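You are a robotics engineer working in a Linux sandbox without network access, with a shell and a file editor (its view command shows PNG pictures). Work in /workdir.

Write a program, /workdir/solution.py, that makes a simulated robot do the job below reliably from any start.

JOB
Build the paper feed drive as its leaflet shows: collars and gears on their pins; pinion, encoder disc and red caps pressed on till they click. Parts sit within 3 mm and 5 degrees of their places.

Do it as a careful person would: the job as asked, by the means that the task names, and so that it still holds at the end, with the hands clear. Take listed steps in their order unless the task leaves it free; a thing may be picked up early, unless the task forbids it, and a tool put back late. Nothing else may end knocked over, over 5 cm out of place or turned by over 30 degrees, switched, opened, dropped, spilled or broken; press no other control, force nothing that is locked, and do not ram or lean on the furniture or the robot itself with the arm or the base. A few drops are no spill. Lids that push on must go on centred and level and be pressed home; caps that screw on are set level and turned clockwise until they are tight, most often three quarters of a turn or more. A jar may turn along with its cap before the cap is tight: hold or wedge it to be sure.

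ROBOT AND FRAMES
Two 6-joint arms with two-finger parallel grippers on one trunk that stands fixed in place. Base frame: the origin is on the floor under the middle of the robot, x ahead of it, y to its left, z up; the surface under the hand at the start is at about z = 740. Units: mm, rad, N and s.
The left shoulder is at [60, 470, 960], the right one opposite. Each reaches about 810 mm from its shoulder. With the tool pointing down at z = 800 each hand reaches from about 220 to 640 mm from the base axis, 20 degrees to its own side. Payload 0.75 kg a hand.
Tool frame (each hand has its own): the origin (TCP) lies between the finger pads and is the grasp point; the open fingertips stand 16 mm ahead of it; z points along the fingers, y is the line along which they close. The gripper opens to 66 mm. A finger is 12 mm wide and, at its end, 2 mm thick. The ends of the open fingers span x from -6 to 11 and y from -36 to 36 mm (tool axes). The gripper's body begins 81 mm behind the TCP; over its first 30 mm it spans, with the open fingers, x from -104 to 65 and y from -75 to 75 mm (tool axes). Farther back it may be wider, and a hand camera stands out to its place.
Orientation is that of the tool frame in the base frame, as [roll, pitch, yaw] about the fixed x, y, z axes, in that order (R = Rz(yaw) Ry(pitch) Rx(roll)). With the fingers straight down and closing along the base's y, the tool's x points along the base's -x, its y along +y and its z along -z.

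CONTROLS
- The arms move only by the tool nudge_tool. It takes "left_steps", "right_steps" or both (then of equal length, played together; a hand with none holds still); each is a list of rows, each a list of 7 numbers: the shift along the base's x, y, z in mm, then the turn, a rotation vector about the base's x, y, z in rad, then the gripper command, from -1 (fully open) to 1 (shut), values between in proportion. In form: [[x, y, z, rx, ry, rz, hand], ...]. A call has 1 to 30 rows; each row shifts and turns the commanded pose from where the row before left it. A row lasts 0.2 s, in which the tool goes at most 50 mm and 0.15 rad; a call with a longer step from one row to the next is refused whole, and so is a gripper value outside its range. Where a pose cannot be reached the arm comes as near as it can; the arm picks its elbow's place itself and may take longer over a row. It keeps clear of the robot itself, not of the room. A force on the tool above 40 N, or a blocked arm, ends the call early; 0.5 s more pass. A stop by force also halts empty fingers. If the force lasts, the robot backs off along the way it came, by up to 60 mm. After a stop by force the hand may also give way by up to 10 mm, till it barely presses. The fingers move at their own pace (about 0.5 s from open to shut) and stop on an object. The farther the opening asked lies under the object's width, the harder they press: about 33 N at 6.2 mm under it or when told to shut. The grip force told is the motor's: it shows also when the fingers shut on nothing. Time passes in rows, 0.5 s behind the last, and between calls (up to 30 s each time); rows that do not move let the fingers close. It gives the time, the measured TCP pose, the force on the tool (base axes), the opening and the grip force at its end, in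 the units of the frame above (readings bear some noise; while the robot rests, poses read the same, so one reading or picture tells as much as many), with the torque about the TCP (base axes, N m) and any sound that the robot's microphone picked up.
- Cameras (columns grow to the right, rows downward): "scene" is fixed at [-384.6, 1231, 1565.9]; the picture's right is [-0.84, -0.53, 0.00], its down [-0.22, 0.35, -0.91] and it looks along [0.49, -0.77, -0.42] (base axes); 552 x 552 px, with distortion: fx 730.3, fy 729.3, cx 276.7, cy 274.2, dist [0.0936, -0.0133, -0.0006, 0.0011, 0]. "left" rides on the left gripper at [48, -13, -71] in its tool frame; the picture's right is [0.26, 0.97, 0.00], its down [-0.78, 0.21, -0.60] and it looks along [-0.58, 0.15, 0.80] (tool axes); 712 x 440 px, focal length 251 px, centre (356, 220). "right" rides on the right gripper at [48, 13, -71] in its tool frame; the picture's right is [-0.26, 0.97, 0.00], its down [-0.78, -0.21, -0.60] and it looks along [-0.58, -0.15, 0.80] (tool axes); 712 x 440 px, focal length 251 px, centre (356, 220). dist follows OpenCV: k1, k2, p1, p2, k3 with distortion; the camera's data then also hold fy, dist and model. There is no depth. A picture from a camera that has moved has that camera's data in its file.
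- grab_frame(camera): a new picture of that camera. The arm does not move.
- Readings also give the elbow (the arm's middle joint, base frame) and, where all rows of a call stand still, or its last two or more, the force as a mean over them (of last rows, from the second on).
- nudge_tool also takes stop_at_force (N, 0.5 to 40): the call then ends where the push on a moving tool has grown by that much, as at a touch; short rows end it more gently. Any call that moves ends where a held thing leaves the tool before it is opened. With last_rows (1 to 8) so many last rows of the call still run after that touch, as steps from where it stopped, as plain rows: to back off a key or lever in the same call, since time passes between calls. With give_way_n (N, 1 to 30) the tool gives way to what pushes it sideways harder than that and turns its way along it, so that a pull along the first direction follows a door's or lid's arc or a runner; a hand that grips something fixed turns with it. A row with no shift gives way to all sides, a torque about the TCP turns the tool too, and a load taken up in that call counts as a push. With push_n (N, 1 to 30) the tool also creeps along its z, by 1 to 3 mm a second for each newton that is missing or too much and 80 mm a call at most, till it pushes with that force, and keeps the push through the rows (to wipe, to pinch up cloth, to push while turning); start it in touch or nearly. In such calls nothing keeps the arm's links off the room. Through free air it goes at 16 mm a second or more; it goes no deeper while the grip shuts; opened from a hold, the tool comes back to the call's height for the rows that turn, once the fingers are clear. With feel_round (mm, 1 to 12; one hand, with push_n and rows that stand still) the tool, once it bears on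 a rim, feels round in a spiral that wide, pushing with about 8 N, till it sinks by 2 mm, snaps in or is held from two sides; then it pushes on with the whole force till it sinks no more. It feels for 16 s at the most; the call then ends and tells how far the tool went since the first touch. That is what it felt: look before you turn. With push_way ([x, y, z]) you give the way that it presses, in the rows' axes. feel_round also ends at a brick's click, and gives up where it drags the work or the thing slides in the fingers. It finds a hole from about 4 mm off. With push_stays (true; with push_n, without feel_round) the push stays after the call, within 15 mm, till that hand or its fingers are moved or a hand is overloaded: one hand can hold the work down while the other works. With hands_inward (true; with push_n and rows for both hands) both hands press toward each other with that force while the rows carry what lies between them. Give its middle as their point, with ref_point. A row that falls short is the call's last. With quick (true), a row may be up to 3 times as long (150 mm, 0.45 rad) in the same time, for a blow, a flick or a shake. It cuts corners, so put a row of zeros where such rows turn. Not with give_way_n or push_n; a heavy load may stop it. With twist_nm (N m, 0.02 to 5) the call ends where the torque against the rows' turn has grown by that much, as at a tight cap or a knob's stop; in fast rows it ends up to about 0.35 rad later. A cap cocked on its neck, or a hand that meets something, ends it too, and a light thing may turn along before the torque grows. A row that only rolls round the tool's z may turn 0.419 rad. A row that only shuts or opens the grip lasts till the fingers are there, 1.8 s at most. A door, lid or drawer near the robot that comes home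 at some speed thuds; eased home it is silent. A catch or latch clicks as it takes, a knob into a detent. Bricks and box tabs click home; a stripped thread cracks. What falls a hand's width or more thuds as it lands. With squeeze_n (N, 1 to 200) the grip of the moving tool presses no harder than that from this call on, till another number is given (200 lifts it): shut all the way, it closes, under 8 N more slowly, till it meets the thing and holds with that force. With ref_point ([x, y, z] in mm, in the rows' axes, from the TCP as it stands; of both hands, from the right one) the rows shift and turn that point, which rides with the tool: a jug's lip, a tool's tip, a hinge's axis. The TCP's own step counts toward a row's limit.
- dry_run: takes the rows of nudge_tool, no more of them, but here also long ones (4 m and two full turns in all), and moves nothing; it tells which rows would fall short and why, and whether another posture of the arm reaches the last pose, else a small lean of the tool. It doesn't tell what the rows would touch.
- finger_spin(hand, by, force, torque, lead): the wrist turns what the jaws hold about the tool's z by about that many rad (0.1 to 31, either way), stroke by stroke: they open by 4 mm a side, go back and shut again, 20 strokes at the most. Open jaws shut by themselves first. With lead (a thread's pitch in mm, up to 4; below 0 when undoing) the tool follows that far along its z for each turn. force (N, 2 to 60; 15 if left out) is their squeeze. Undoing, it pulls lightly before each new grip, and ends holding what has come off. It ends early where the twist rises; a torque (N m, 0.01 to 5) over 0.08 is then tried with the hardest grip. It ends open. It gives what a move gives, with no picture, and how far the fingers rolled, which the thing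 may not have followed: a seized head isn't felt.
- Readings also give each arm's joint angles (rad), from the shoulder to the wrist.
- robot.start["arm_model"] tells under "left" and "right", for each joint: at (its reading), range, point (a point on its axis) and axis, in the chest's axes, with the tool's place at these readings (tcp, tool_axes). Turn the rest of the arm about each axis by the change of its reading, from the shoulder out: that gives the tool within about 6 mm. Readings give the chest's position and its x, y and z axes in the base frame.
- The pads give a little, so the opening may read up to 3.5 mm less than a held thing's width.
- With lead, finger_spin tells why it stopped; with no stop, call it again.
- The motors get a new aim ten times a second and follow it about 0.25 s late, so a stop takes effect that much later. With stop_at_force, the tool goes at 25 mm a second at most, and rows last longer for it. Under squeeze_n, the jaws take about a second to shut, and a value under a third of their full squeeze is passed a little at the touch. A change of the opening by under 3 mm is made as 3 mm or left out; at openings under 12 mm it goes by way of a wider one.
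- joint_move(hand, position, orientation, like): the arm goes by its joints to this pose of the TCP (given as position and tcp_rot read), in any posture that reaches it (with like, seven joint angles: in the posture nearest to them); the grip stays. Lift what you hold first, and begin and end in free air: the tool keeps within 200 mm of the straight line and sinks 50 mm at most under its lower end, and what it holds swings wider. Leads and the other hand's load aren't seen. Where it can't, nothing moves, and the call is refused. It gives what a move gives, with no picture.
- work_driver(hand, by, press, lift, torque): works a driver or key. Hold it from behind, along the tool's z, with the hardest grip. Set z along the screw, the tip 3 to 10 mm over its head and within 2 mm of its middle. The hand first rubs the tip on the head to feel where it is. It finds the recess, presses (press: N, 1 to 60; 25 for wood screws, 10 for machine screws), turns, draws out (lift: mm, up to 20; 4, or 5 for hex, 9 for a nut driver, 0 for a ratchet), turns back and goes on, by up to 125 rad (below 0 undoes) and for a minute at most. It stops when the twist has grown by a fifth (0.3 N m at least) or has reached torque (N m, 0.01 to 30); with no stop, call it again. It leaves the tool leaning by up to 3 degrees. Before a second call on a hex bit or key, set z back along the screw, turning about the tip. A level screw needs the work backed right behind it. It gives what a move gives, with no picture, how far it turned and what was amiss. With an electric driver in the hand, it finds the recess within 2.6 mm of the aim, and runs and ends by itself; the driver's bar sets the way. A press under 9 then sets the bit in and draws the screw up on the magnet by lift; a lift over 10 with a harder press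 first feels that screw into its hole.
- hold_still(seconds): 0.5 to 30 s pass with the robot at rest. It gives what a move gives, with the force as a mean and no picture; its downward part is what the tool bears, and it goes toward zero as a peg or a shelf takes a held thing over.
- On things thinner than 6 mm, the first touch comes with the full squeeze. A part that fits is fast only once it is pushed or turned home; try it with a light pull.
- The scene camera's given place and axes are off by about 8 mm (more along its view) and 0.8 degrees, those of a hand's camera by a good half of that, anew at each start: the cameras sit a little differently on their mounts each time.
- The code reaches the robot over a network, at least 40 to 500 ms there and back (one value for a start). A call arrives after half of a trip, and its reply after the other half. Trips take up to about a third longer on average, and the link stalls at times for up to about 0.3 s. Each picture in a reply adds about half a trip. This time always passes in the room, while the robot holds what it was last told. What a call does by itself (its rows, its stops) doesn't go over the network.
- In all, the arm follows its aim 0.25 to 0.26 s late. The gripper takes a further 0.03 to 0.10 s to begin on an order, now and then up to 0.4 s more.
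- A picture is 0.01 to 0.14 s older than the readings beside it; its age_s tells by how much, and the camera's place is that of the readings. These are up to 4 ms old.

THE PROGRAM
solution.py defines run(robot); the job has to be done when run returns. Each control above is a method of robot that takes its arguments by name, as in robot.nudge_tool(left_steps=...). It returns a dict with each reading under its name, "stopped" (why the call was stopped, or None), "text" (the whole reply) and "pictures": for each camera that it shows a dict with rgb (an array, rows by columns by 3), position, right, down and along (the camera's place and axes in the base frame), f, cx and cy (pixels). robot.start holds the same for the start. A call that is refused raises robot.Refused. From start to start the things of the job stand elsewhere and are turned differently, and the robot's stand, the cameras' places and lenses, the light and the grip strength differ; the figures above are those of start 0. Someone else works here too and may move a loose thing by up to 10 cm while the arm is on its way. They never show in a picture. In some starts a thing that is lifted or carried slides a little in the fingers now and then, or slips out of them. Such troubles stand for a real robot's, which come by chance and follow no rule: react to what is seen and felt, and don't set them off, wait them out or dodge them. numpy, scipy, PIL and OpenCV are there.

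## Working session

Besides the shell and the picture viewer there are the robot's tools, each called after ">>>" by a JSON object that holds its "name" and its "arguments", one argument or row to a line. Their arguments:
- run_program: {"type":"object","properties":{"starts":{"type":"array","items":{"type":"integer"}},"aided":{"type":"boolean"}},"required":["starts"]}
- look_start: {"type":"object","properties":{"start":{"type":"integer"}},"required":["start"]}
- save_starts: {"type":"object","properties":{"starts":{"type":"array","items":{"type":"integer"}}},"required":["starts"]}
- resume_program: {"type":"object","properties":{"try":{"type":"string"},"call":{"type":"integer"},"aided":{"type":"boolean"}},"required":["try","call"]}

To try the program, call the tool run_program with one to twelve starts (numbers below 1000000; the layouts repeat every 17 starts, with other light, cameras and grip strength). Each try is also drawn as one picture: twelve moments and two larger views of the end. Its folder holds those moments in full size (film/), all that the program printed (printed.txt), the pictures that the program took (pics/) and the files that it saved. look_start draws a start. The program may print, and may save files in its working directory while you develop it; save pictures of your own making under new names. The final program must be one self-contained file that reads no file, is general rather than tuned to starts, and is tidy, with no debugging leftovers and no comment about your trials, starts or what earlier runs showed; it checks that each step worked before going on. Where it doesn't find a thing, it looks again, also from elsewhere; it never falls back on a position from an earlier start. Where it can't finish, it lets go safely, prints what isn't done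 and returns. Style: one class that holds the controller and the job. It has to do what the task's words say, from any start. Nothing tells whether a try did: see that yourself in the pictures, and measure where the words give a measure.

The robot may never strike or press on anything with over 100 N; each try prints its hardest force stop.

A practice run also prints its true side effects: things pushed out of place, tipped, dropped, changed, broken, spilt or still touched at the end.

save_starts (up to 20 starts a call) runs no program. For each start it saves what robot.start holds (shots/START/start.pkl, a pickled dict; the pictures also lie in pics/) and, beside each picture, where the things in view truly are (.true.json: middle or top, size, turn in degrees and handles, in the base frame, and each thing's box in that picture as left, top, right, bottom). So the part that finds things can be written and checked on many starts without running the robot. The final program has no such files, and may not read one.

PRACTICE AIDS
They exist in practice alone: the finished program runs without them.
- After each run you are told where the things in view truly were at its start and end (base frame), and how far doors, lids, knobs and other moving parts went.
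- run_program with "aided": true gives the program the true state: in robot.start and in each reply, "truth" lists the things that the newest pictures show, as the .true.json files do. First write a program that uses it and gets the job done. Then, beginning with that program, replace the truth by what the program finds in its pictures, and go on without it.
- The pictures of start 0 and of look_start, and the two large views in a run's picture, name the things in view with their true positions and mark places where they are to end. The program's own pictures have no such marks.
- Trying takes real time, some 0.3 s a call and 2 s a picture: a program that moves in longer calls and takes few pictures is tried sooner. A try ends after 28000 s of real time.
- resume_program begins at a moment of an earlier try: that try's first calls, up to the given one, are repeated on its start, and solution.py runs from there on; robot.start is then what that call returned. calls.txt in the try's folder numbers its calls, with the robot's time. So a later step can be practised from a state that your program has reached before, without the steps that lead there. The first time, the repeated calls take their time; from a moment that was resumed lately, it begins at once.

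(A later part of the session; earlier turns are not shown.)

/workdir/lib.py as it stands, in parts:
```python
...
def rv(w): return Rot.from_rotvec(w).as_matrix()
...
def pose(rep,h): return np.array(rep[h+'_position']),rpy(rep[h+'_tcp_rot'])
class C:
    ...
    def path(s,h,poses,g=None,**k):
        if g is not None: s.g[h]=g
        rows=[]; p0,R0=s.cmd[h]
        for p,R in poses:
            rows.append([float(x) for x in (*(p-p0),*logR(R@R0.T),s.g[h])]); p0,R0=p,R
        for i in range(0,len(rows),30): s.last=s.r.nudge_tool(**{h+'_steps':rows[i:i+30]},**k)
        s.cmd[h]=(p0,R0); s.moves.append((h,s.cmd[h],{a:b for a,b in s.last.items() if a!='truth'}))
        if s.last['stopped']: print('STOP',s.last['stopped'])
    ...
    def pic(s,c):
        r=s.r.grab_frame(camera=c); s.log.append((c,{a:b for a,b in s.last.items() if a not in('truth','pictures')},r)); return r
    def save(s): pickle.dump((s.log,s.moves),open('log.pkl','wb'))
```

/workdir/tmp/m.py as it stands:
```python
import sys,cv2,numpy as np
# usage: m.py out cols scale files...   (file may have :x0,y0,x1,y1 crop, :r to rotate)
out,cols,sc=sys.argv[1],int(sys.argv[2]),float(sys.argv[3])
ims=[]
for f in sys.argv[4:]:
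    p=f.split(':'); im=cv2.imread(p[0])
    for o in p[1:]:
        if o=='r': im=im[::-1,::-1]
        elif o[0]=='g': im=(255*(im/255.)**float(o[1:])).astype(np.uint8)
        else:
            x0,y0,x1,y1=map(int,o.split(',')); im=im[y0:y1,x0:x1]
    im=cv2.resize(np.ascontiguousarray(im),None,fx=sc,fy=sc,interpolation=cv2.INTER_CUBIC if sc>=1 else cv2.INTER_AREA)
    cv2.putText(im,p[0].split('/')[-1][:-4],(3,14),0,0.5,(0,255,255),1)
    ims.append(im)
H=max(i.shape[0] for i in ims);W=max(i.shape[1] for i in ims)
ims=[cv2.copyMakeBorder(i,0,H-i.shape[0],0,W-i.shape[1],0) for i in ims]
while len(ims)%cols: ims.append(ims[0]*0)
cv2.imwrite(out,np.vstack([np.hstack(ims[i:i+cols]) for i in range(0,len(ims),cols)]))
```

>>> {"name": "run_program", "arguments": {
  "starts": [1]
}}

```text
start 1: the program ran to its end; ended at 57 s after 47 calls; force stops 0; side effects: none; picture: runs/007_start1/film.png
truly, at the start (base frame, mm): white gear middle [413.0, -242.0, 755.0], turned -151.0 degrees; black gear middle [537.0, -146.0, 755.0], turned -157.0 degrees; short collar middle [424.0, 289.0, 750.0], turned 28.0 degrees; cream gear middle [550.0, 210.0, 755.0], turned -90.0 degrees; tall collar middle [376.0, 57.0, 755.0], turned 80.0 degrees; orange gear middle [428.0, -177.0, 755.0], turned -91.0 degrees; grey gear middle [562.0, 285.0, 755.0], turned -90.0 degrees; short collar middle [392.0, 96.0, 750.0], turned 151.0 degrees; green gear middle [569.0, -245.0, 755.0], turned -59.0 degrees; tall collar middle [434.0, 345.0, 749.0], turned 168.0 degrees; motor pinion middle [376.0, 232.0, 755.0], turned -118.0 degrees; encoder disc middle [378.0, 294.0, 753.0], turned -128.0 degrees; retaining cap middle [439.0, 123.0, 752.0], turned -113.0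 degrees; retaining cap middle [382.0, -121.0, 752.0], turned -170.0 degrees; retaining cap middle [421.0, 234.0, 752.0], turned 38.0 degrees; retaining cap middle [387.0, -10.0, 752.0], turned -73.0 degrees
truly, at the end (base frame, mm): white gear middle [413.0, -242.0, 755.0], turned -151.0 degrees; black gear middle [537.0, -146.0, 755.0], turned -157.0 degrees; short collar middle [424.0, 289.0, 750.0], turned 28.0 degrees; cream gear middle [550.0, 210.0, 755.0], turned -90.0 degrees; tall collar middle [376.0, 57.0, 755.0], turned 80.0 degrees; orange gear middle [428.0, -177.0, 755.0], turned -91.0 degrees; grey gear middle [562.0, 285.0, 755.0], turned -90.0 degrees; short collar middle [392.0, 96.0, 750.0], turned 151.0 degrees; green gear middle [569.0, -245.0, 755.0], turned -59.0 degrees; tall collar middle [434.0, 345.0, 749.0], turned 168.0 degrees; motor pinion middle [376.0, 232.0, 755.0], turned -118.0 degrees; encoder disc middle [378.0, 294.0, 753.0], turned -128.0 degrees; retaining cap middle [439.0, 123.0, 752.0], turned -113.0 degrees; retaining cap middle [382.0, -121.0, 752.0], turned -170.0 degrees; retaining cap middle [421.0, 234.0, 752.0], turned 38.0 degrees; retaining cap middle [387.0, -10.0, 752.0], turned -73.0 degrees
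```

```bash
cd /workdir; cat runs/007_start1/out.txt
```

```text
arrive  [  3   7 -23   9  43 -14] [-2.3  0.7  0.6] [-3.3, 3.1, 2.9]
rot     [  3   7 -23   9  43 -14] [-2.2  0.7  0.5] [-4.0, 2.6, 3.0]
rot     [  3   7 -23   9  43 -14] [-2.2  0.7  0.4] [-4.4, 2.2, 3.4]
rot     [  3   7 -21   9  39 -14] [-2.   0.4  0.3] [4.2, -3.8, 3.0]
rot     [  3   7 -21   9  39 -14] [-2.2  0.6  0. ] [-0.4, 0.4, 2.8]
rot     [  3   7 -21   9  39 -14] [-2.2  0.6 -0.1] [-0.6, -0.1, 1.9]
rot     [  3   7 -21   9  39 -14] [-2.2  0.7 -0.3] [-0.3, 0.3, 2.4]
grip    [  3   7 -21   6  39 -10] [-1.8  1.1 -0.3] [1.8, -1.3, 3.3]
grip    [  3   7 -19   0  39  -8] [-1.4  1.6 -0.3] [2.0, -0.9, 2.4]
grip    [  3   7 -19   6  39  -8] [-1.9  1.1 -0.6] [-6.7, 6.5, 1.2]
grip    [  3   9 -19   2  39  -5] [-1.5  1.5 -0.6] [5.5, -5.9, 0.9]
grip    [  3   7 -19  11  39  -8] [-2.7  0.9 -1.2] [-3.5, 4.6, -0.5]
grip    [  3   7 -19   9  39  -7] [-2.5  1.1 -1.2] [4.5, -5.9, 1.1]
updown  [  3   7 -19  14  43 -21] [-3.2  1.2 -1.4] [-3.9, 2.1, 1.4]
updown  [  3   9 -21  13  41 -17] [-2.6  1.  -0.6] [-1.4, 1.0, 2.9]
updown  [  3   9 -18  11  39 -15] [-2.9  1.2 -1.6] [4.1, -4.6, 2.0]
updown  [  3   9 -18  11  39 -17] [-3.1  1.4 -1.9] [2.5, -2.6, 1.7]
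updown  [  3   7 -18  11  37 -17] [-2.9  1.2 -1.8] [4.2, -4.7, 1.7]
updown  [  3   7 -18  11  39 -17] [-3.1  1.4 -1.9] [2.3, -3.1, 2.5]
q5      [  3   9 -14   2  39  -7] [-2.6  3.  -2.6] [-1.1, 2.0, 2.2]
q5      [  3   9 -18   7  46 -12] [-3.1  2.8 -2.2] [-10.1, 10.5, 1.4]
q5      [  3   9 -18   0  43  -7] [-1.8  2.7 -1.7] [-1.2, 0.4, 2.0]
q5      [  3   9 -18   2  43  -8] [-2.2  2.7 -2. ] [-3.1, 4.1, 2.5]
q5      [  3   9 -18   6  46  -8] [-3.1  3.  -2.4] [-4.6, 5.4, 2.2]
q5      [  3   9 -14  11  36 -14] [-3.2  1.8 -3. ] [-3.5, 3.4, 1.3]
q5+0    [  3   9 -16   7  36 -12] [-2.8  2.  -2.8] [-4.9, 5.7, -0.2]
q5+4    [  3   9 -16   7  36 -12] [-2.8  2.  -2.8] [0.3, -0.7, 2.1]
q5+8    [  3   9 -16   6  36 -12] [-2.7  2.2 -3. ] [-0.5, 0.7, 0.2]
q5+12   [  3   9 -16   6  37 -12] [-2.7  2.3 -3.1] [0.7, 0.0, 0.0]
q5+16   [  3   9 -14  13  48 -19] [-4.5  3.3 -4.5] [-5.2, 5.3, 0.1]
q5+20   [  3   9 -16   7  49  -8] [-4.5  4.2 -4.1] [-2.0, 2.8, -0.8]
q5+24   [  3   9 -14   6  49  -8] [-4.5  4.3 -4.2] [1.9, -1.6, 0.1]
q5+28   [  3   9 -14   4  60  -8] [-5.   6.3 -4.9] [-2.7, 3.2, -0.6]
q5+32   [  3   9 -14   4  60  -8] [-5.   6.3 -4.9] [-3.2, 2.1, -0.5]
q5+36   [  3  11 -14   2  60  -7] [-4.8  6.6 -5. ] [5.6, -6.0, 0.4]
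q5s+36  [  3   9 -14   2  60  -7] [-5.   6.7 -5.2] [6.1, -4.5, 0.8]
q5s+32  [  3   9 -14   2  60  -7] [-5.1  6.7 -5.3] [0.4, 0.3, 0.2]
q5s+28  [  3  11 -14   2  62  -7] [-5.1  6.8 -5.3] [-5.0, 6.6, -0.3]
q5s+24  [  3  11 -18   2  67  -8] [-4.6  6.4 -4.4] [-8.9, 10.2, -0.9]
q5s+20  [  3  11 -16   2  51  -8] [-3.6  4.5 -4.1] [6.3, -7.7, 0.9]
q5s+16  [  3  11 -16   2  51  -8] [-3.6  4.5 -4.2] [-3.5, 3.7, 0.4]
q5s+12  [  3  11 -16   2  51  -8] [-3.6  4.5 -4.1] [-1.7, 2.8, 0.0]
q5s+8   [  3  11 -16  -1  43  -5] [-2.4  3.3 -3.6] [3.8, -4.6, 1.6]
q5s+4   [  3  11 -16  -1  43  -3] [-2.4  3.3 -3.6] [1.7, -0.8, 1.0]
q5s+0   [  3  11 -16  -1  43  -3] [-2.4  3.2 -3.5] [-5.5, 7.5, -0.6]
```

```bash
cd /workdir
P=runs/005_start1/pics;  python3 tmp/m.py tmp/a.png 3 5 $P/006_left.png:190,110,290,210:g0.5 $P/006_left.png:400,160,500,260:g0.5 $P/015_left.png:300,130,400,230:g0.5 $P/095_right.png:230,160,330,260:g0.6 $P/095_right.png:420,120,520,220:g0.6 $P/105_right.png:300,130,400,230:g0.6; python3 tmp/m.py tmp/b.png 2 3 $P/022_right.png:370,160,590,380:g0.45 $P/025_right.png:370,160,590,380:g0.45 $P/023_scene.png:280,0,500,280:g0.4 shots/4/pics/000_scene.png:80,40,300,280:g0.4
```

```text
(no output)
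```

View /workdir/tmp/a.png

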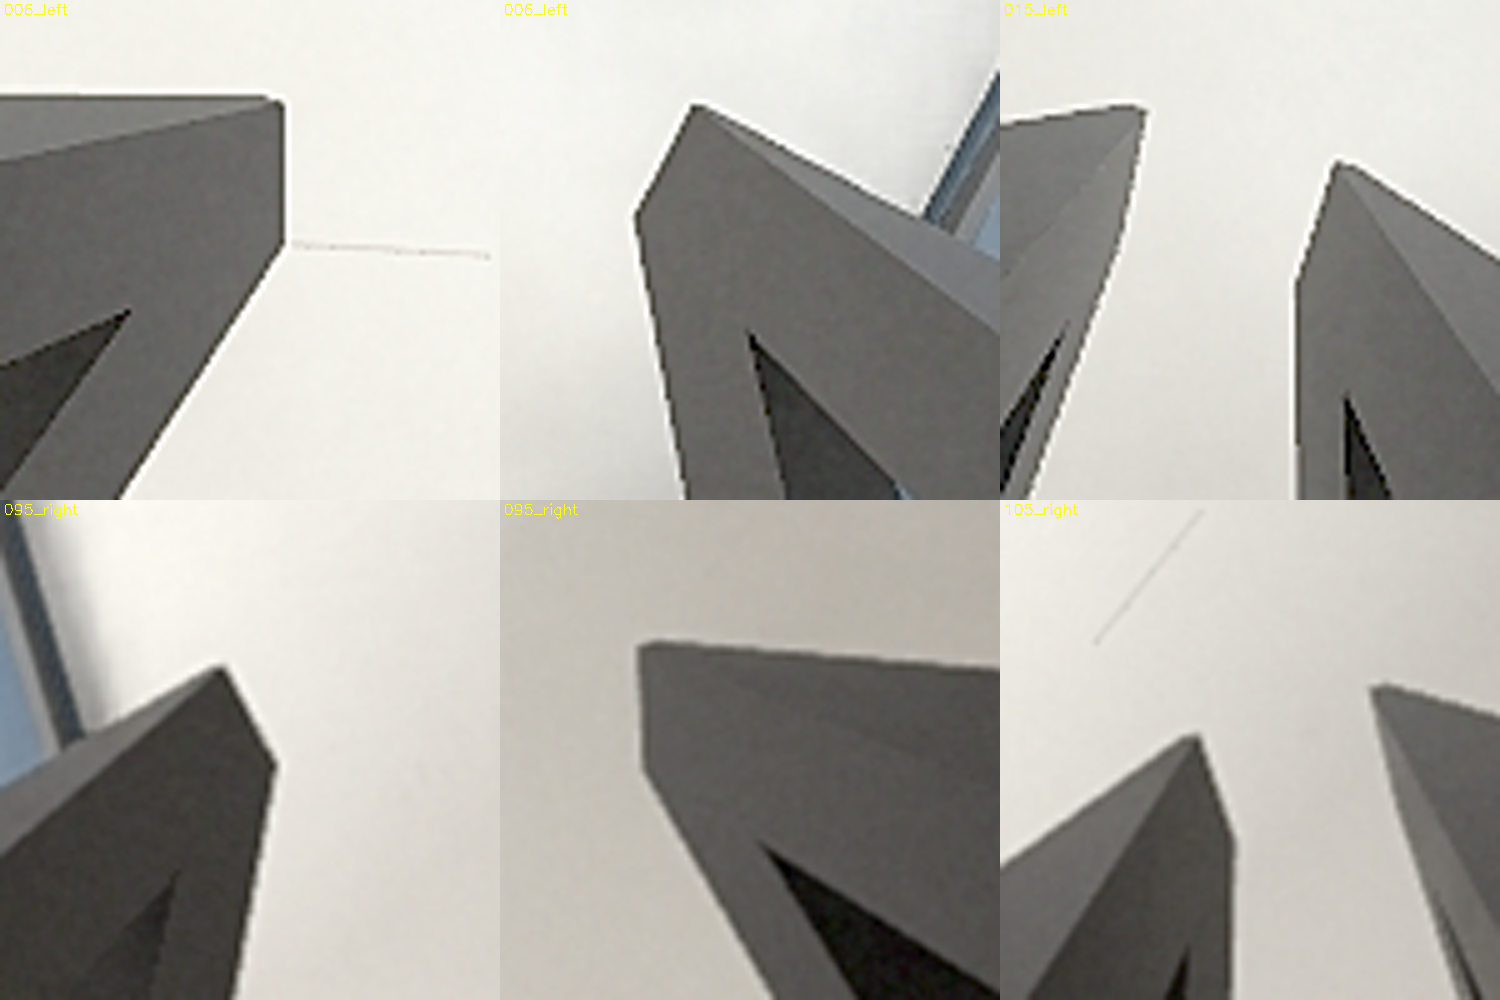

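View /workdir/tmp/b.png

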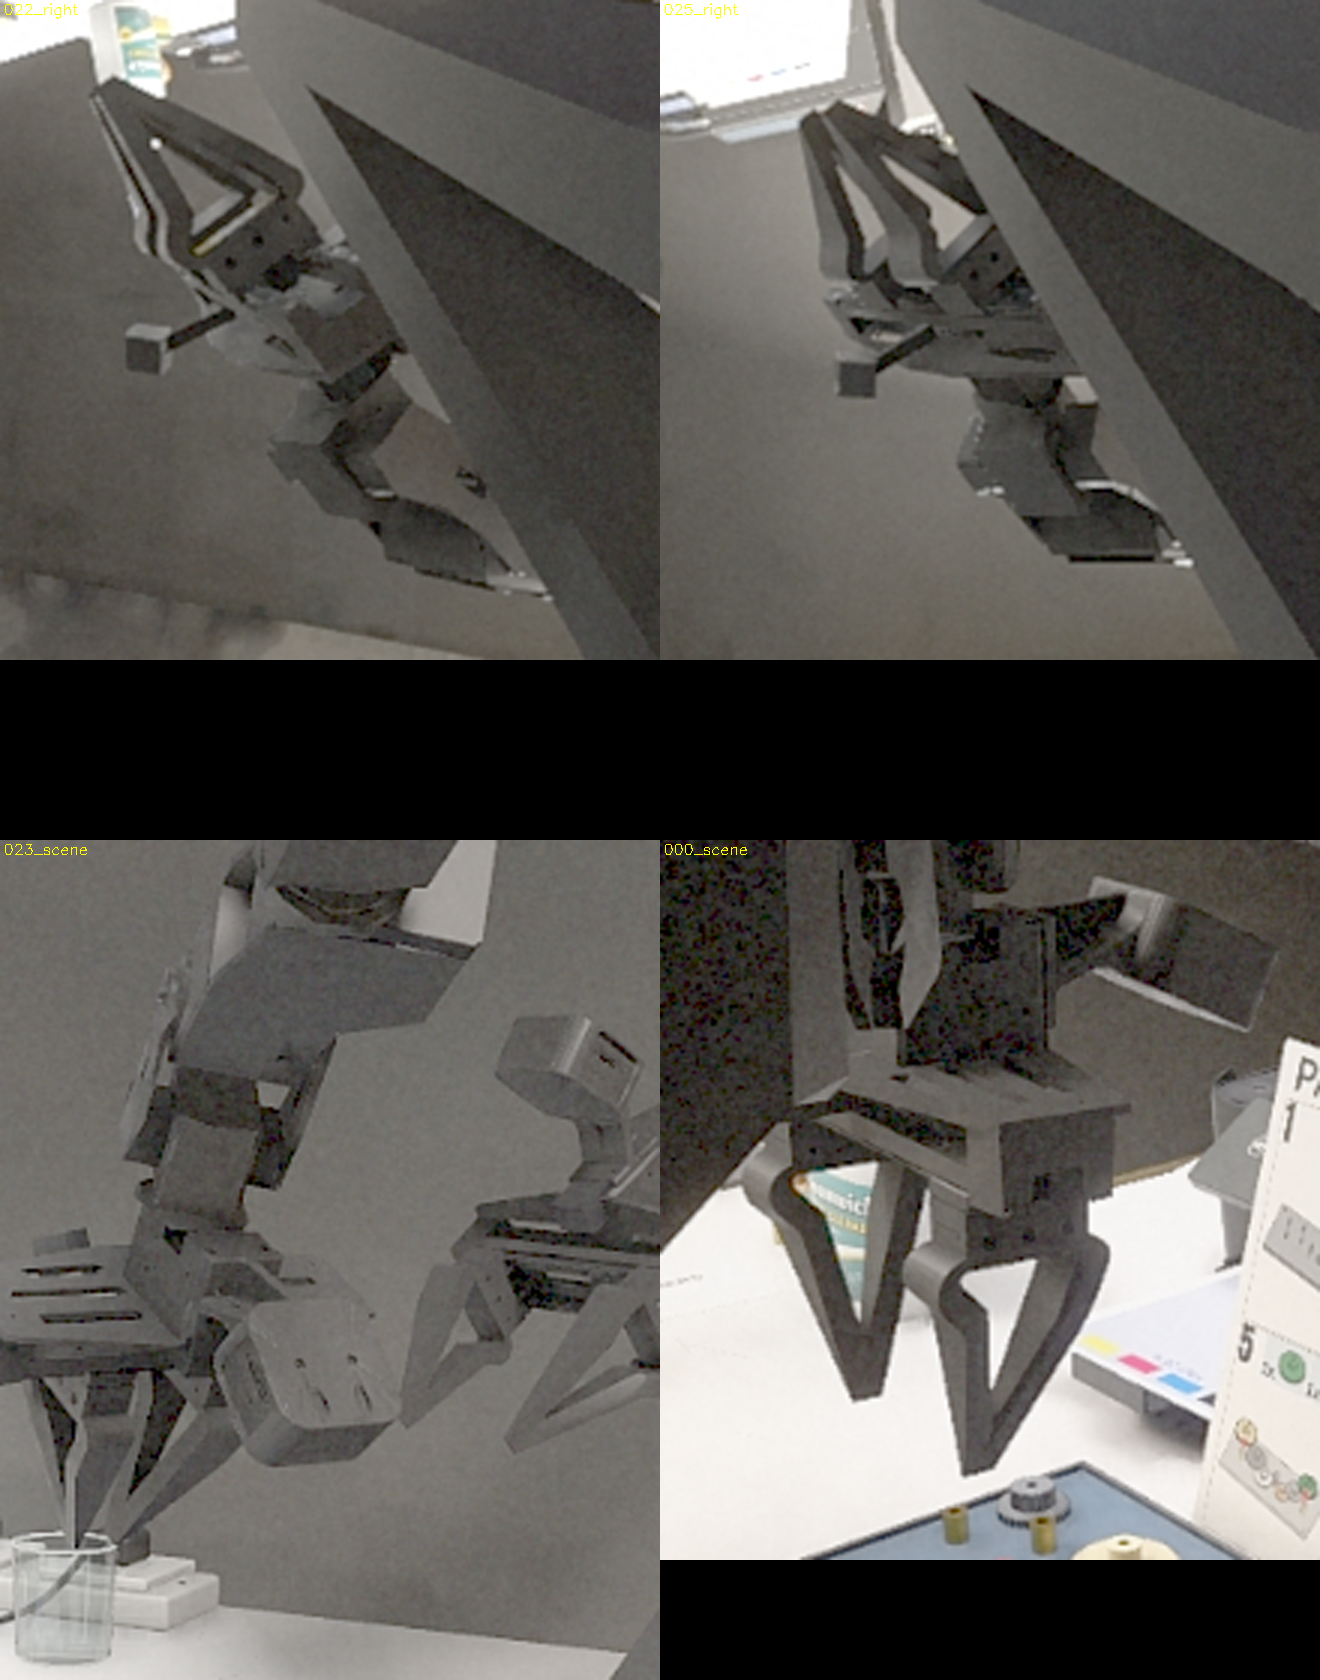

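```bash
cd /workdir; cat > tmp/fing.py <<'E'
import sys; sys.path.insert(0,'/workdir')
from lib import *
from scipy.optimize import least_squares
def nominal(s):
    al=np.array([-0.5765,0.1525*s,0.8027]); r=np.array([0.2563*s,0.9666,0]); al/=np.linalg.norm(al); r-=al*(r@al); r/=np.linalg.norm(r)
    return np.array([r,np.cross(al,r),al]),np.array([48,-13.*s,-71.5])
# cam, w, side, name, u, v
D=[(0,66,-1,'A',246.6,130.2),(0,66,-1,'B',246.6,158.4),(0,66,-1,'H',216,172),(0,66,1,'A',439,180.6),(0,66,1,'B',427,203.2),(0,66,1,'H',449.6,226.4),
(0,12.9,-1,'A',329,151.6),(0,12.9,-1,'B',323.6,180),(0,12.9,-1,'H',313,194),(0,12.9,1,'A',367.2,162.2),(0,12.9,1,'B',359,187),(0,12.9,1,'H',369,208.4),
(1,66,-1,'A',274.6,193),(1,66,-1,'B',285.4,213.2),(1,66,-1,'H',265.6,234),(1,66,1,'A',447.6,149.4),(1,66,1,'B',448.8,174.2),(1,66,1,'H',472.4,188.6),
(1,13,-1,'A',339.6,177),(1,13,-1,'B',347,198),(1,13,-1,'H',338,218),(1,13,1,'A',374,167.6),
(0,66,-1,'I',68,440),(0,66,1,'I',466,440)][:-2]
N='ABH'
def cam(x,c):
    R,p=nominal([1,-1][c]); return rv(x[6*c:6*c+3])@R,p+x[6*c+3:6*c+6]
def res(x):
    r=[]
    for c,w,s,n,u,v in D:
        R,p=cam(x,c); P=x[12+3*N.index(n):][:3].copy(); P[1]=s*(w/2+P[1]); q=R@(P-p); r+=list((250.8*q[:2]/q[2]+[356,220]-[u,v])/0.4)
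    for c in (0,1): r+=list(x[6*c:6*c+3]/0.006)+list(x[6*c+3:6*c+6]/4)
    return np.array(r)
s=least_squares(res,np.r_[np.zeros(12),6,0,16,-6,0,16,0,0,0.]); print(s.fun); print(np.degrees(s.x[:3]),s.x[3:6],np.degrees(s.x[6:9]),s.x[9:12]); print(s.x[12:].reshape(3,3))
# back-project outline points of left cam onto chosen planes
R,p=cam(s.x,0)
def ray(u,v): return R.T@np.array([(u-356)/250.8,(v-220)/250.8,1])
def onY(u,v,y): d=ray(u,v); return p+d*(y-p[1])/d[1]
print('inner -x edge',onY(68,440,-33),onY(466,440,33),onY(232,440,-6.45),onY(362,440,6.45))
print('inner +x edge',onY(0,176,-33),onY(632,300,33),onY(497,278,16.5),onY(1000-712,170,-16.5),onY(905-712,206,-16.5),onY(1221-712,277,16.5))
def tri(a):
    A=[];b=[]
    for u,v,w,sd in a:
        d=ray(u,v); d/=np.linalg.norm(d); o=p-[0,sd*w/2,0]
        if sd<0: d=d*[1,-1,1]; o=o*[1,-1,1]
        M=np.eye(3)-np.outer(d,d); A.append(M); b.append(M@o)
    return np.linalg.solve(sum(A),sum(b))
print('knee inner',tri([(632,300,66,1),(1221-712,277,33,1),(441,695-440,12.9,1),(905-712,206,33,-1),(265,664-440,12.9,-1)]))
print('knee outer',tri([(1280-712,293,33,1),(515,708-440,12.9,1),(140,629-440,12.9,-1),(900-712,636-440,0,-1),(1178-712,709-440,0,1)]))
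E
python3 tmp/fing.py
```

```text
[-0.56  0.33 -1.09  2.31  0.21 -0.22  0.03  0.69 -0.1   1.04 -0.24 -0.11  0.67  1.2   0.95 -4.03 -0.46  1.18  0.61 -0.26  0.24 -0.02 -0.07 -2.07  0.46 -1.12  0.34 -0.98
 -0.31  1.42  0.38 -0.04  0.12  0.61 -0.88 -0.67 -0.   -1.56  0.74  0.75 -0.93  1.04  0.42  0.37  0.23 -0.37  1.69 -0.86  1.73  0.71 -0.71 -0.57 -1.11  0.86 -0.81 -0.71]
[ 0.08 -0.13  0.58] [-3.44  6.92  2.84] [-0.24 -0.2  -0.38] [ 3.44 -3.23 -2.84]
[[11.73  0.14 11.18]
 [ 1.93 -0.03 10.86]
 [ 5.21  2.02 -6.32]]
inner -x edge [-10.42 -33.   -59.05] [-13.46  33.   -54.39] [ 40.74  -6.45 -67.9 ] [  1.92   6.45 -59.16]
inner +x edge [ 26.96 -33.   -49.3 ] [ 28.39  33.   -49.91] [ 26.22  16.5  -48.51] [ 10.05 -16.5   -4.53] [ 29.35 -16.5  -50.74] [ 27.72  16.5  -49.59]
knee inner [ 26.28   3.31 -47.34]
knee outer [ 20.06  22.41 -39.61]
```

```bash
cd /workdir
cat > core.py <<'E'
from types import SimpleNamespace as Record

import cv2
import numpy as np
from scipy.spatial.transform import Rotation

UP = np.array([0.0, 0.0, 1.0])
SIDE = {"left": 1, "right": -1}


# ---------------------------------------------------------------- geometry

def unit(v):
    return v / np.maximum(np.linalg.norm(v, axis=-1, keepdims=True), 1e-9)


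def turn(vector):
    return Rotation.from_rotvec(vector).as_matrix()


def turn_vector(matrix):
    return Rotation.from_matrix(matrix).as_rotvec()


def frame(axes=None, origin=(0, 0, 0)):
    T = np.eye(4)
    if axes is not None:
        T[:3, :3] = axes
    T[:3, 3] = origin
    return T


def inv(T):
    return frame(T[:3, :3].T, -T[:3, :3].T @ T[:3, 3])


def carry(T, points):
    return np.asarray(points) @ T[:3, :3].T + T[:3, 3]


def shifted(step, pivot):
    """The motion that turns by step[3:] about the pivot and then shifts by step[:3]."""
    R = turn(step[3:])
    return frame(R, pivot - R @ pivot + step[:3])


def step_of(T, pivot):
    return np.r_[carry(T, pivot) - pivot, turn_vector(T[:3, :3])]


# ---------------------------------------------------------------- outlines
# An outline is an array with one row for each sample: the point, the tangent, the way out of the
# body, and the change of colour that is expected on the way out (zeros: any change).

ANY, BRIGHTER, BLUER = (0, 0, 0), (1, 0, 0), (0, 1, 0)


def samples(points, tangents, outward, change):
    return np.hstack([np.broadcast_to(np.asarray(a, float), points.shape)
                      for a in (points, tangents, outward, change)])


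def line(start, end, outward, count, change=ANY):
    start, end = np.asarray(start, float), np.asarray(end, float)
    along = (np.arange(count)[:, None] + 0.5) / count
    return samples(start + along * (end - start), unit(end - start), outward, change)


def circle(centre, radius, count, change=ANY):
    angle = np.arange(count) * 2 * np.pi / count
    out = np.c_[np.cos(angle), np.sin(angle), 0 * angle]
    return samples(np.asarray(centre) + radius * out, np.cross(UP, out), out, change)


def flanks(cylinder, eye, count, change=ANY):
    """The two straight edges of an upright cylinder (x, y, radius, foot, top) as the eye sees it."""
    x, y, radius, foot, top = cylinder
    distance = np.hypot(eye[0] - x, eye[1] - y)
    spread = np.arccos(min(radius / max(distance, 1e-6), 1.0))
    edges = []
    for angle in np.arctan2(eye[1] - y, eye[0] - x) + np.array([-spread, spread]):
        out = np.array([np.cos(angle), np.sin(angle), 0.0])
        edges.append(line([x, y, foot] + radius * out, [x, y, top] + radius * out, out, count, change))
    return np.vstack(edges)


def hidden(points, eye, cylinders):
    """Which of the points lie behind upright cylinders (x, y, radius, foot, top)."""
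    if not len(cylinders):
        return np.zeros(len(points), bool)
    x, y, radius, foot, top = np.asarray(cylinders, float).T
    ray = (eye - points)[:, None, :]
    dx, dy = points[:, :1] - x, points[:, 1:2] - y
    flat = ray[..., 0] ** 2 + ray[..., 1] ** 2 + 1e-9
    nearest = -(dx * ray[..., 0] + dy * ray[..., 1]) / flat
    inside = nearest ** 2 - (dx ** 2 + dy ** 2 - radius ** 2) / flat
    half = np.sqrt(np.maximum(inside, 0))
    rise = np.maximum(ray[..., 2], 1e-6)
    enter = np.maximum(np.maximum(nearest - half, (foot - points[:, 2:]) / rise), 0)
    leave = np.minimum(nearest + half, (top - points[:, 2:]) / rise)
    return ((inside > 0) & (leave > enter + 1e-4)).any(axis=1)


# ---------------------------------------------------------------- pictures

def make_view(picture):
    rgb = picture["rgb"].astype(np.float32)
    return Record(rgb=rgb, soft=cv2.GaussianBlur(rgb, (0, 0), 0.6), f=picture["f"],
                  centre=np.array([picture["cx"], picture["cy"]]) - 0.5,
                  free=np.ones(rgb.shape[:2], np.uint8), pose=None)


def pixels(view, points):
    """Where points, given in the camera's frame, fall in the picture."""
    return view.f * points[..., :2] / np.maximum(points[..., 2:], 1.0) + view.centre


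def read(image, uv):
    uv = np.asarray(uv, np.float32)
    flat = uv.reshape(-1, uv.shape[-2], 2)
    values = cv2.remap(image, flat[..., 0], flat[..., 1], cv2.INTER_LINEAR, borderMode=cv2.BORDER_REPLICATE)
    return values.reshape(uv.shape[:-1] + image.shape[2:])


def in_sight(view, uv, border=3):
    size = np.array(view.free.shape[::-1])
    cell = np.clip(np.rint(uv).astype(int), 0, size - 1)
    return ((uv > border) & (uv < size - 1 - border)).all(axis=-1) & (view.free[cell[..., 1], cell[..., 0]] > 0)


def tone(rgb):
    """Brightness, blueness and greenness, on scales that do not depend on the exposure."""
    r, g, b = np.moveaxis(np.log(rgb + 12.0), -1, 0)
    return np.stack([(r + g + b) / 3, b - r, g - (r + b) / 2], axis=-1)


def edge_profiles(view, outline, pose, pivot, reach):
    """Scans the picture across each sample of an outline that has this pose in the camera's frame."""
    points = carry(pose, outline[:, :3])
    uv = pixels(view, points)
    tangent = pixels(view, points + 0.1 * outline[:, 3:6] @ pose[:3, :3].T) - uv
    keep = in_sight(view, uv) & (points[:, 2] > 20) & (np.linalg.norm(tangent, axis=1) * points[:, 2] > 2.5)
    if keep.sum() < 4:
        return None
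    outline, points, uv, tangent = outline[keep], points[keep], uv[keep], unit(tangent[keep])
    normal = tangent[:, ::-1] * [1, -1]
    out = pixels(view, points + 0.1 * outline[:, 6:9] @ pose[:3, :3].T) - uv
    normal *= np.where((out * normal).sum(axis=1) < 0, -1, 1)[:, None]
    slope = np.c_[normal, -(normal * points[:, :2]).sum(axis=1) / points[:, 2]] * view.f / points[:, 2:]
    slope = slope @ pose[:3, :3]
    offsets = np.arange(-reach - 1.5, reach + 1.51, 0.5)
    scan = uv[:, None] + offsets[:, None] * normal[:, None]
    colour = sum(read(view.soft, scan + k * tangent[:, None]) for k in (-1.2, 0, 1.2)) / 3
    steepness = np.linalg.norm(colour[:, 4:-2] - colour[:, 2:-4], axis=2)
    shade = tone(colour)
    change = (shade[:, 6:] - shade[:, :-6]) * [1, 1.5, 1.5]
    wanted = outline[:, None, 9:12]
    contrast = np.where(wanted.any(axis=2), np.maximum((change * wanted).sum(axis=2), 0),
                        np.linalg.norm(change, axis=2))
    strength = contrast ** 2 / (contrast ** 2 + 0.15 ** 2) * in_sight(view, scan[:, 3:-3], 0)
    return Record(offsets=offsets[3:-3], steepness=steepness, strength=strength, uv=uv, normal=normal,
                  index=np.flatnonzero(keep), slope=np.c_[slope, np.cross(outline[:, :3] - pivot, slope)])


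def nearest_edges(scan, reach):
    """The offset in pixels and the weight of the likeliest edge on each scan line."""
    s, rows = scan.steepness, np.arange(len(scan.uv))
    peak = (s[:, 1:-1] >= s[:, :-2]) & (s[:, 1:-1] > s[:, 2:])
    merit = peak * scan.strength[:, 1:-1] * np.sqrt(s[:, 1:-1]) * np.exp(-(scan.offsets[1:-1] / reach) ** 2)
    best = merit.argmax(axis=1) + 1
    before, at, after = s[rows, best - 1], s[rows, best], s[rows, best + 1]
    fraction = np.clip((after - before) / np.maximum(2 * (2 * at - before - after), 1e-6), -0.5, 0.5)
    return scan.offsets[best] + 0.5 * fraction, scan.strength[rows, best] * (merit.max(axis=1) > 0)


def search_step(scan, spread, random):
    """The step, within the given spread, that lays most samples on edges; by sampling ever closer."""
    mean, root = np.zeros(6), np.diag(spread)
    rows = np.arange(len(scan.uv))
    for blur in (6.0, 4.0, 3.0, 2.0, 1.5, 1.0):
        strength = cv2.GaussianBlur(scan.strength.astype(np.float32), (0, 1), blur)
        steps = mean + random.standard_normal((1500, 6)) @ root.T
        cell = np.rint((steps @ scan.slope.T - scan.offsets[0]) * 2).astype(int)
        score = strength[rows, np.clip(cell, 0, len(scan.offsets) - 1)].mean(axis=1)
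        score -= 0.002 * ((steps / spread) ** 2).sum(axis=1)
        best = steps[np.argsort(-score)[:40]]
        mean = best[:10].mean(axis=0)
        root = np.linalg.cholesky(np.cov(best.T) * 1.3 + np.diag((0.03 * spread) ** 2))
    return best[0]


def align(view, shape, pose, pivot, spread, search=0, start=None, noise=1.0):
    """Fits a rigid shape to the picture's edges.

    shape(eye) gives its outline; pose is where it is expected in the camera's frame, and spread
    how far it may be shifted and turned from there, in its own axes and about the pivot.
    """
    spread, pivot = np.maximum(np.asarray(spread, float), 1e-5), np.asarray(pivot, float)
    fit = Record(pose=pose if start is None else start, support=0.0, count=0, information=np.zeros((6, 6)))
    if search:
        scan = edge_profiles(view, shape(inv(fit.pose)[:3, 3]), fit.pose, pivot, search)
        if scan is not None:
            fit.pose = fit.pose @ shifted(search_step(scan, spread, np.random.default_rng(0)), pivot)
    for reach in (4.0, 3.0, 2.0, 2.0):
        scan = edge_profiles(view, shape(inv(fit.pose)[:3, 3]), fit.pose, pivot, reach + 1)
        if scan is None:
            return Record(pose=pose, support=0.0, count=0, information=np.zeros((6, 6)))
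        offset, strength = nearest_edges(scan, reach)
        moved, step = step_of(inv(pose) @ fit.pose, pivot), np.zeros(6)
        for scale in np.linspace(reach, reach / 4, 5):
            weight = strength / (1 + ((offset - scan.slope @ step) / scale) ** 2) ** 2 / noise ** 2
            fit.information = scan.slope.T @ (weight[:, None] * scan.slope)
            step = np.linalg.solve(fit.information + np.diag(spread ** -2.0),
                                   scan.slope.T @ (weight * offset) - moved / spread ** 2)
        fit.pose = fit.pose @ shifted(step, pivot)
        fit.agree = strength * (np.abs(offset - scan.slope @ step) < 1.0)
        fit.support, fit.count, fit.scan, fit.offset = float(fit.agree.mean()), len(offset), scan, offset
    return fit
E
cat > dbg.py <<'E'
import cv2,numpy as np,pickle
from core import *
np.set_printoptions(precision=2,suppress=True,linewidth=170)
def canvas(view,sc=2,gamma=0.7):
    im=(255*(view.rgb[:,:,::-1]/255)**gamma).astype(np.uint8)
    im=im.copy(); im[view.free==0]=(im[view.free==0]*0.6+[40,0,40]).astype(np.uint8)
    return cv2.resize(im,None,fx=sc,fy=sc,interpolation=cv2.INTER_CUBIC)
def dots(im,uv,col,sc=2,r=1):
    for p in uv:
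        if np.all(np.abs(p)<3000): cv2.circle(im,tuple(np.rint(((p+0.5)*sc-0.5)*8).astype(int)),int(r*8),col,-1,cv2.LINE_AA,3)
def show_fit(im,fit,sc=2):
    if fit.count:
        dots(im,fit.scan.uv[fit.agree>0.3],(0,255,0),sc); dots(im,fit.scan.uv[fit.agree<=0.3],(0,0,255),sc)
def grid(ims,cols,out):
    H=max(i.shape[0] for i in ims);W=max(i.shape[1] for i in ims)
    ims=[cv2.copyMakeBorder(i,0,H-i.shape[0],0,W-i.shape[1],0) for i in ims]
    while len(ims)%cols: ims.append(ims[0]*0)
    cv2.imwrite(out,np.vstack([np.hstack(ims[i:i+cols]) for i in range(0,len(ims),cols)]))
def nominal(s):
    al=unit(np.array([-0.5765,0.1525*s,0.8027])); r=np.array([0.2563*s,0.9666,0]); r=unit(r-al*(r@al))
    return frame(np.array([r,np.cross(al,r),al]).T,[48,-13.*s,-71.5])
def given(P): return frame(np.array([P['right'],P['down'],P['along']]).T,P['position'])
E
cat > tmp/fing2.py <<'E'
import sys; sys.path.insert(0,'/workdir')
from dbg import *
from scipy.optimize import least_squares
# params: Ax,Az,Bx,Bz, Ix (inner -x edge at z=-55), Oy0 (tip thickness), Ox,Oy (outer edge at z=-40)
g0=np.array([11.7,11.2,1.9,10.9,-12,1.5,24,20])
def shape(g,w):
    o=[]
    for s in (-1,1):
        y=lambda d: s*(w/2+d)
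        o+=[line([g[0],y(0),g[1]],[g[2],y(0),g[3]],[0,-s,0],12,BRIGHTER)[1:-1],
            line([g[2],y(0),g[3]],[g[4],y(0),-55],[0,-s,0],30,BRIGHTER)[1:27],
            line([g[0],y(g[5]),g[1]],[g[6],y(g[7]),-40],[1,0,0.3],30,BRIGHTER)[1:22]]
    return np.vstack(o)
L=pickle.load(open('runs/005_start1/log.pkl','rb'))[0]
left=[e for e in L if e[0]=='left']; right=[e for e in L if e[0]=='right']
data=[(0,'left',e[1]['left_grip_width'],make_view(e[2]['pictures']['left'])) for e in left[:4]]+[(1,'right',e[1]['right_grip_width'],make_view(e[2]['pictures']['right'])) for e in right[3:7]]
poses=[inv(frame(None,[-3.4,6.9,2.8])@nominal(1)),inv(frame(None,[3.4,-3.2,-2.8])@nominal(-1))]
g=g0.copy()
for it,reach in enumerate((12,8,5,3,2,2)):
    obs=[]
    for c,h,w,v in data:
        sc=edge_profiles(v,shape(g,w),poses[c],np.zeros(3),reach+1); off,st=nearest_edges(sc,reach); obs.append((sc,off,st))
    def res(x):
        r=[]
        for (c,h,w,v),(sc,off,st) in zip(data,obs):
            uv=pixels(v,carry(poses[c]@shifted(x[8+6*c:14+6*c],np.zeros(3)),shape(x[:8],w)[sc.index,:3]))
            r.append((((uv-sc.uv)*sc.normal).sum(1)-off)*st)
        for c in (0,1):
            d=step_of(poses[c]@shifted(x[8+6*c:14+6*c],np.zeros(3))@nominal(1-2*c),np.zeros(3)); r.append(d/np.array([4,4,4,.005,.005,.005])*0.5)
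        return np.concatenate(r)
    s=least_squares(res,np.r_[g,np.zeros(12)],loss='cauchy',f_scale=reach/4); g=s.x[:8]
    for c in (0,1): poses[c]=poses[c]@shifted(s.x[8+6*c:14+6*c],np.zeros(3))
    print(g,np.median(np.abs(s.fun)))
for c in (0,1): d=step_of(poses[c]@nominal(1-2*c),np.zeros(3)); print(d[:3],np.degrees(d[3:]))
ims=[];D=[]
for st in range(17):
    d=pickle.load(open(f'shots/{st}/start.pkl','rb'))
    for h in SIDE:
        v=make_view(d['pictures'][h]); N=nominal(SIDE[h])
        f=align(v,lambda e:shape(g,66),inv(N),N[:3,3],[4,4,4,.005,.005,.005],search=45)
        m=inv(f.pose); dd=np.r_[m[:3,3]-N[:3,3],np.degrees(turn_vector(m[:3,:3]@N[:3,:3].T))]; 
        if f.support>0.5: D.append(dd)
        if st<3: im=canvas(v,1,0.5); show_fit(im,f,1); ims.append(im)
        print(st,h,dd,round(f.support,2),end='\n' if h=='right' else '  ')
print(np.mean(D,0),np.std(D,0),len(D)); grid(ims,2,'tmp/a.png')
E
python3 tmp/fing2.py
```

```text
[11.75 10.27  2.66 10.07 -8.95  1.94 23.26 19.07] 0.459222102769497
[11.23 13.54  1.83 13.7  -9.56  2.1  23.67 20.62] 0.427584736930379
[12.    9.21  2.52  9.41 -8.73  1.72 22.86 20.56] 0.3342639665540451
[13.29  8.29  3.71  8.46 -7.3   1.79 23.99 19.89] 0.21803989914682825
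[ 46.35 -32.51  36.81 -32.19  33.09   2.43  48.17   4.51] 0.11984113579823728
[15.59  9.36  5.84  9.64 -4.49  2.32 27.68 15.56] 0.11706920853309144
[-7.48 -0.58 -1.4 ] [-0.01  0.26  0.67]
[ 4.29 -0.99  6.75] [-2.58  0.21 -0.15]
0 left [ 4.45  7.92 -0.6   0.21  0.13 -0.12] 0.83  0 right [-0.35 -2.37  1.61 -0.48  0.1  -0.18] 0.76
1 left [ 0.82  6.92  0.55  0.19 -0.13 -0.55] 0.81  1 right [ 7.02 -3.99 -4.7  -0.83  0.39  0.25] 0.81
2 left [ 3.43  2.82 -3.72 -0.18 -0.03  0.67] 0.61  2 right [10.37 -1.64 -3.43 -0.39  0.34 -0.01] 0.72
3 left [ 9.97  4.54 -7.77  0.4   0.22  0.3 ] 0.94  3 right [ 2.82 -1.43  2.11 -0.86  0.06  0.34] 0.79
4 left [ 2.54  4.33 -0.39  0.55  0.15  0.19] 0.8  4 right [ 5.17 -1.64 -6.4  -0.44  0.2  -0.22] 0.75
5 left [ 3.39  1.54 -8.77  0.18 -0.02 -0.04] 0.64  5 right [ 11.66  -1.73 -14.19  -0.53   0.05   0.07] 0.79
6 left [ 9.73  2.55 -4.12  0.75  0.32 -0.11] 0.77  6 right [ 3.82  0.31 -5.53 -0.28 -0.    0.11] 0.62
7 left [-1.11 -0.3   3.33  0.41 -0.05 -0.16] 0.61  7 right [ 4.6   0.87  0.94 -0.13  0.26 -0.23] 0.64
8 left [ 3.03 -1.98  3.66  0.4   0.2  -0.12] 0.65  8 right [ 8.92  0.88 -9.08 -0.28  0.25  0.16] 0.64
9 left [ 3.04  1.86 -5.35  0.41  0.04 -0.08] 0.61  9 right [ 5.61 -4.96  1.05 -0.78  0.45  0.43] 0.81
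10 left [10.31  5.89 -8.77  0.72  0.24 -0.06] 0.96  10 right [ 6.43  0.6  -5.41 -0.44  0.12  0.36] 0.62
11 left [ 14.82  -0.14 -10.69   0.12   0.21  -0.16] 0.5  11 right [ 3.52 -3.83 -4.89 -0.62  0.13 -0.  ] 0.82
12 left [0.53 1.3  5.21 0.67 0.19 0.17] 0.75  12 right [ 1.78  3.49 -1.73 -0.32  0.17  0.3 ] 0.64
13 left [ 8.46 -2.56 -8.66  0.26  0.16 -0.08] 0.65  13 right [-0.61 -1.38 -2.34 -0.53 -0.03 -0.28] 0.77
14 left [ 6.2   4.2  -3.66  0.6   0.23 -0.06] 0.85  14 right [ 0.37 -2.44  2.54 -0.4   0.09 -0.39] 0.79
15 left [ 4.41 -1.34 -0.17  0.41  0.25 -0.2 ] 0.63  15 right [ 7.13 -2.58  0.93 -0.45  0.42 -0.14] 0.75
16 left [ 7.11  3.91 -8.04  0.57  0.2   0.07] 0.79  16 right [ 11.47  -3.88 -11.15  -0.81   0.15   0.3 ] 0.82
[ 5.32  0.46 -3.46 -0.06  0.16  0.02] [3.92 3.25 4.78 0.5  0.14 0.25] 34
```

```bash
cd /workdir; cat > tmp/fing3.py <<'E'
import sys; sys.path.insert(0,'/workdir')
from dbg import *
g=np.array([10.3,13,0.6,13.2,-10,2.2,22.5,17,0,0])
def shape(g,w):
    o=[]
    for s in (-1,1):
        y=lambda d: s*(w/2+d+g[8])
        o+=[line([g[0],y(0),g[1]],[g[2],y(0),g[3]],[0,-s,0],12,BRIGHTER)[1:-1],
            line([g[2],y(0),g[3]],[g[4],y(g[9]),-50],[0,-s,0],30,BRIGHTER)[1:27],
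            line([g[0],y(g[5]),g[1]],[g[6],y(g[7]),-36],[1,0,0.3],30,BRIGHTER)[1:22]]
    return np.vstack(o)
L=pickle.load(open('runs/005_start1/log.pkl','rb'))[0]
left=[e for e in L if e[0]=='left']; right=[e for e in L if e[0]=='right']
cams=[('left',[(e[1]['left_grip_width'],make_view(e[2]['pictures']['left'])) for e in left[:4]]),('right',[(e[1]['right_grip_width'],make_view(e[2]['pictures']['right'])) for e in right[3:7]])]
for st in [0]+list(range(2,17)):
    d=pickle.load(open(f'shots/{st}/start.pkl','rb'))
    for h in SIDE: cams.append((h,[(66,make_view(d['pictures'][h]))]))
S=np.array([4,4,4,.005,.005,.005]); poses=[]
for h,vs in cams:
    N=nominal(SIDE[h]); poses.append(align(vs[0][1],lambda e:shape(g,66),inv(N),N[:3,3],S,search=45).pose)
n=len(g)
for it,reach in enumerate((6,4,3,3,2,2,2,2)):
    H=np.zeros((n+6*len(cams),)*2); b=np.zeros(len(H)); E=[]
    for c,(h,vs) in enumerate(cams):
        N=nominal(SIDE[h]); ix=np.r_[0:n,n+6*c:n+6*c+6]
        for w,v in vs:
            sc=edge_profiles(v,shape(g,w),poses[c],N[:3,3],reach+1); off,st=nearest_edges(sc,reach)
            Jg=np.array([((pixels(v,carry(poses[c],shape(g+0.01*e,w)[sc.index,:3]))-sc.uv)*sc.normal).sum(1)/0.01 for e in np.eye(n)]).T
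            J=np.c_[Jg,sc.slope]; W=st/(1+(off/(reach/3))**2)**2*4
            H[np.ix_(ix,ix)]+=J.T@(W[:,None]*J); b[ix]+=J.T@(W*off); E+=list(off[st>0.5])
        k=ix[n:]; H[k,k]+=S**-2; b[k]-=step_of(N@poses[c],N[:3,3])/S**2
    H[range(n),range(n)]+=0.1
    x=np.linalg.solve(H,b); g=g+x[:n]
    for c,(h,vs) in enumerate(cams): poses[c]=poses[c]@shifted(x[n+6*c:n+6*c+6],nominal(SIDE[h])[:3,3])
    print(g,np.median(np.abs(E)))
for hh in SIDE:
    N=nominal(SIDE[hh]); D=np.array([step_of(N@p,N[:3,3]) for p,(h,vs) in zip(poses,cams) if h==hh]); D[:,:3]=D[:,:3]@N[:3,:3]; D[:,3:]=np.degrees(D[:,3:]); print(hh,D.mean(0),D.std(0),D[0])
N=nominal(1); v=cams[0][1][0][1]; m=inv(poses[0])
def tri(a):
    A=[];b=[]
    for u,vv,w,sd in a:
        d=unit(m[:3,:3]@[(u-356)/250.8,(vv-220)/250.8,1]); o=m[:3,3]-[0,sd*w/2,0]
        if sd<0: d=d*[1,-1,1]; o=o*[1,-1,1]
        M=np.eye(3)-np.outer(d,d); A.append(M); b.append(M@o)
    return np.linalg.solve(sum(A),sum(b))
print('knee inner',tri([(632,300,66,1),(1221-712,277,33,1),(441,695-440,12.9,1),(905-712,206,33,-1),(265,664-440,12.9,-1)]))
print('knee outer',tri([(1280-712,293,33,1),(515,708-440,12.9,1),(140,629-440,12.9,-1),(900-712,636-440,0,-1),(1178-712,709-440,0,1)]))
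pickle.dump(poses[:2],open('tmp/mount1.pkl','wb'))
E
python3 tmp/fing3.py
```

```text
[ 10.34  13.02   0.56  13.08 -17.13   1.92  20.97  21.06   0.01   3.58] 0.4393553826957941
[ 10.05  12.93   0.43  12.97 -20.86   2.45  20.38  22.41  -0.01   5.51] 0.16866716742515564
[  9.87  12.93   0.29  12.97 -22.01   2.61  20.1   22.91  -0.02   6.07] 0.10850737616419792
[  9.8   12.92   0.24  12.96 -22.34   2.7   20.03  23.01  -0.03   6.23] 0.08656211197376251
[  9.79  12.89   0.22  12.94 -22.42   2.71  20.    23.04  -0.03   6.26] 0.08235197514295578
[  9.78  12.88   0.22  12.93 -22.45   2.72  19.99  23.05  -0.03   6.28] 0.07934053987264633
[  9.78  12.87   0.22  12.92 -22.45   2.73  20.    23.03  -0.04   6.28] 0.0766150914132595
[  9.78  12.87   0.22  12.92 -22.45   2.73  20.    23.03  -0.04   6.28] 0.07706012576818466
left [-1.3  -0.28  0.02  0.03  0.04  0.1 ] [2.91 2.46 6.47 0.29 0.2  0.22] [-5.12 -2.49 -7.44 -0.06  0.24  0.56]
right [ 0.25 -0.05 -0.26 -0.1  -0.04 -0.12] [2.14 2.41 5.6  0.2  0.26 0.3 ] [ 3.03  0.24  1.22  0.24 -0.2  -0.4 ]
knee inner [ 24.62   3.5  -45.54]
knee outer [ 18.32  22.72 -37.73]
```

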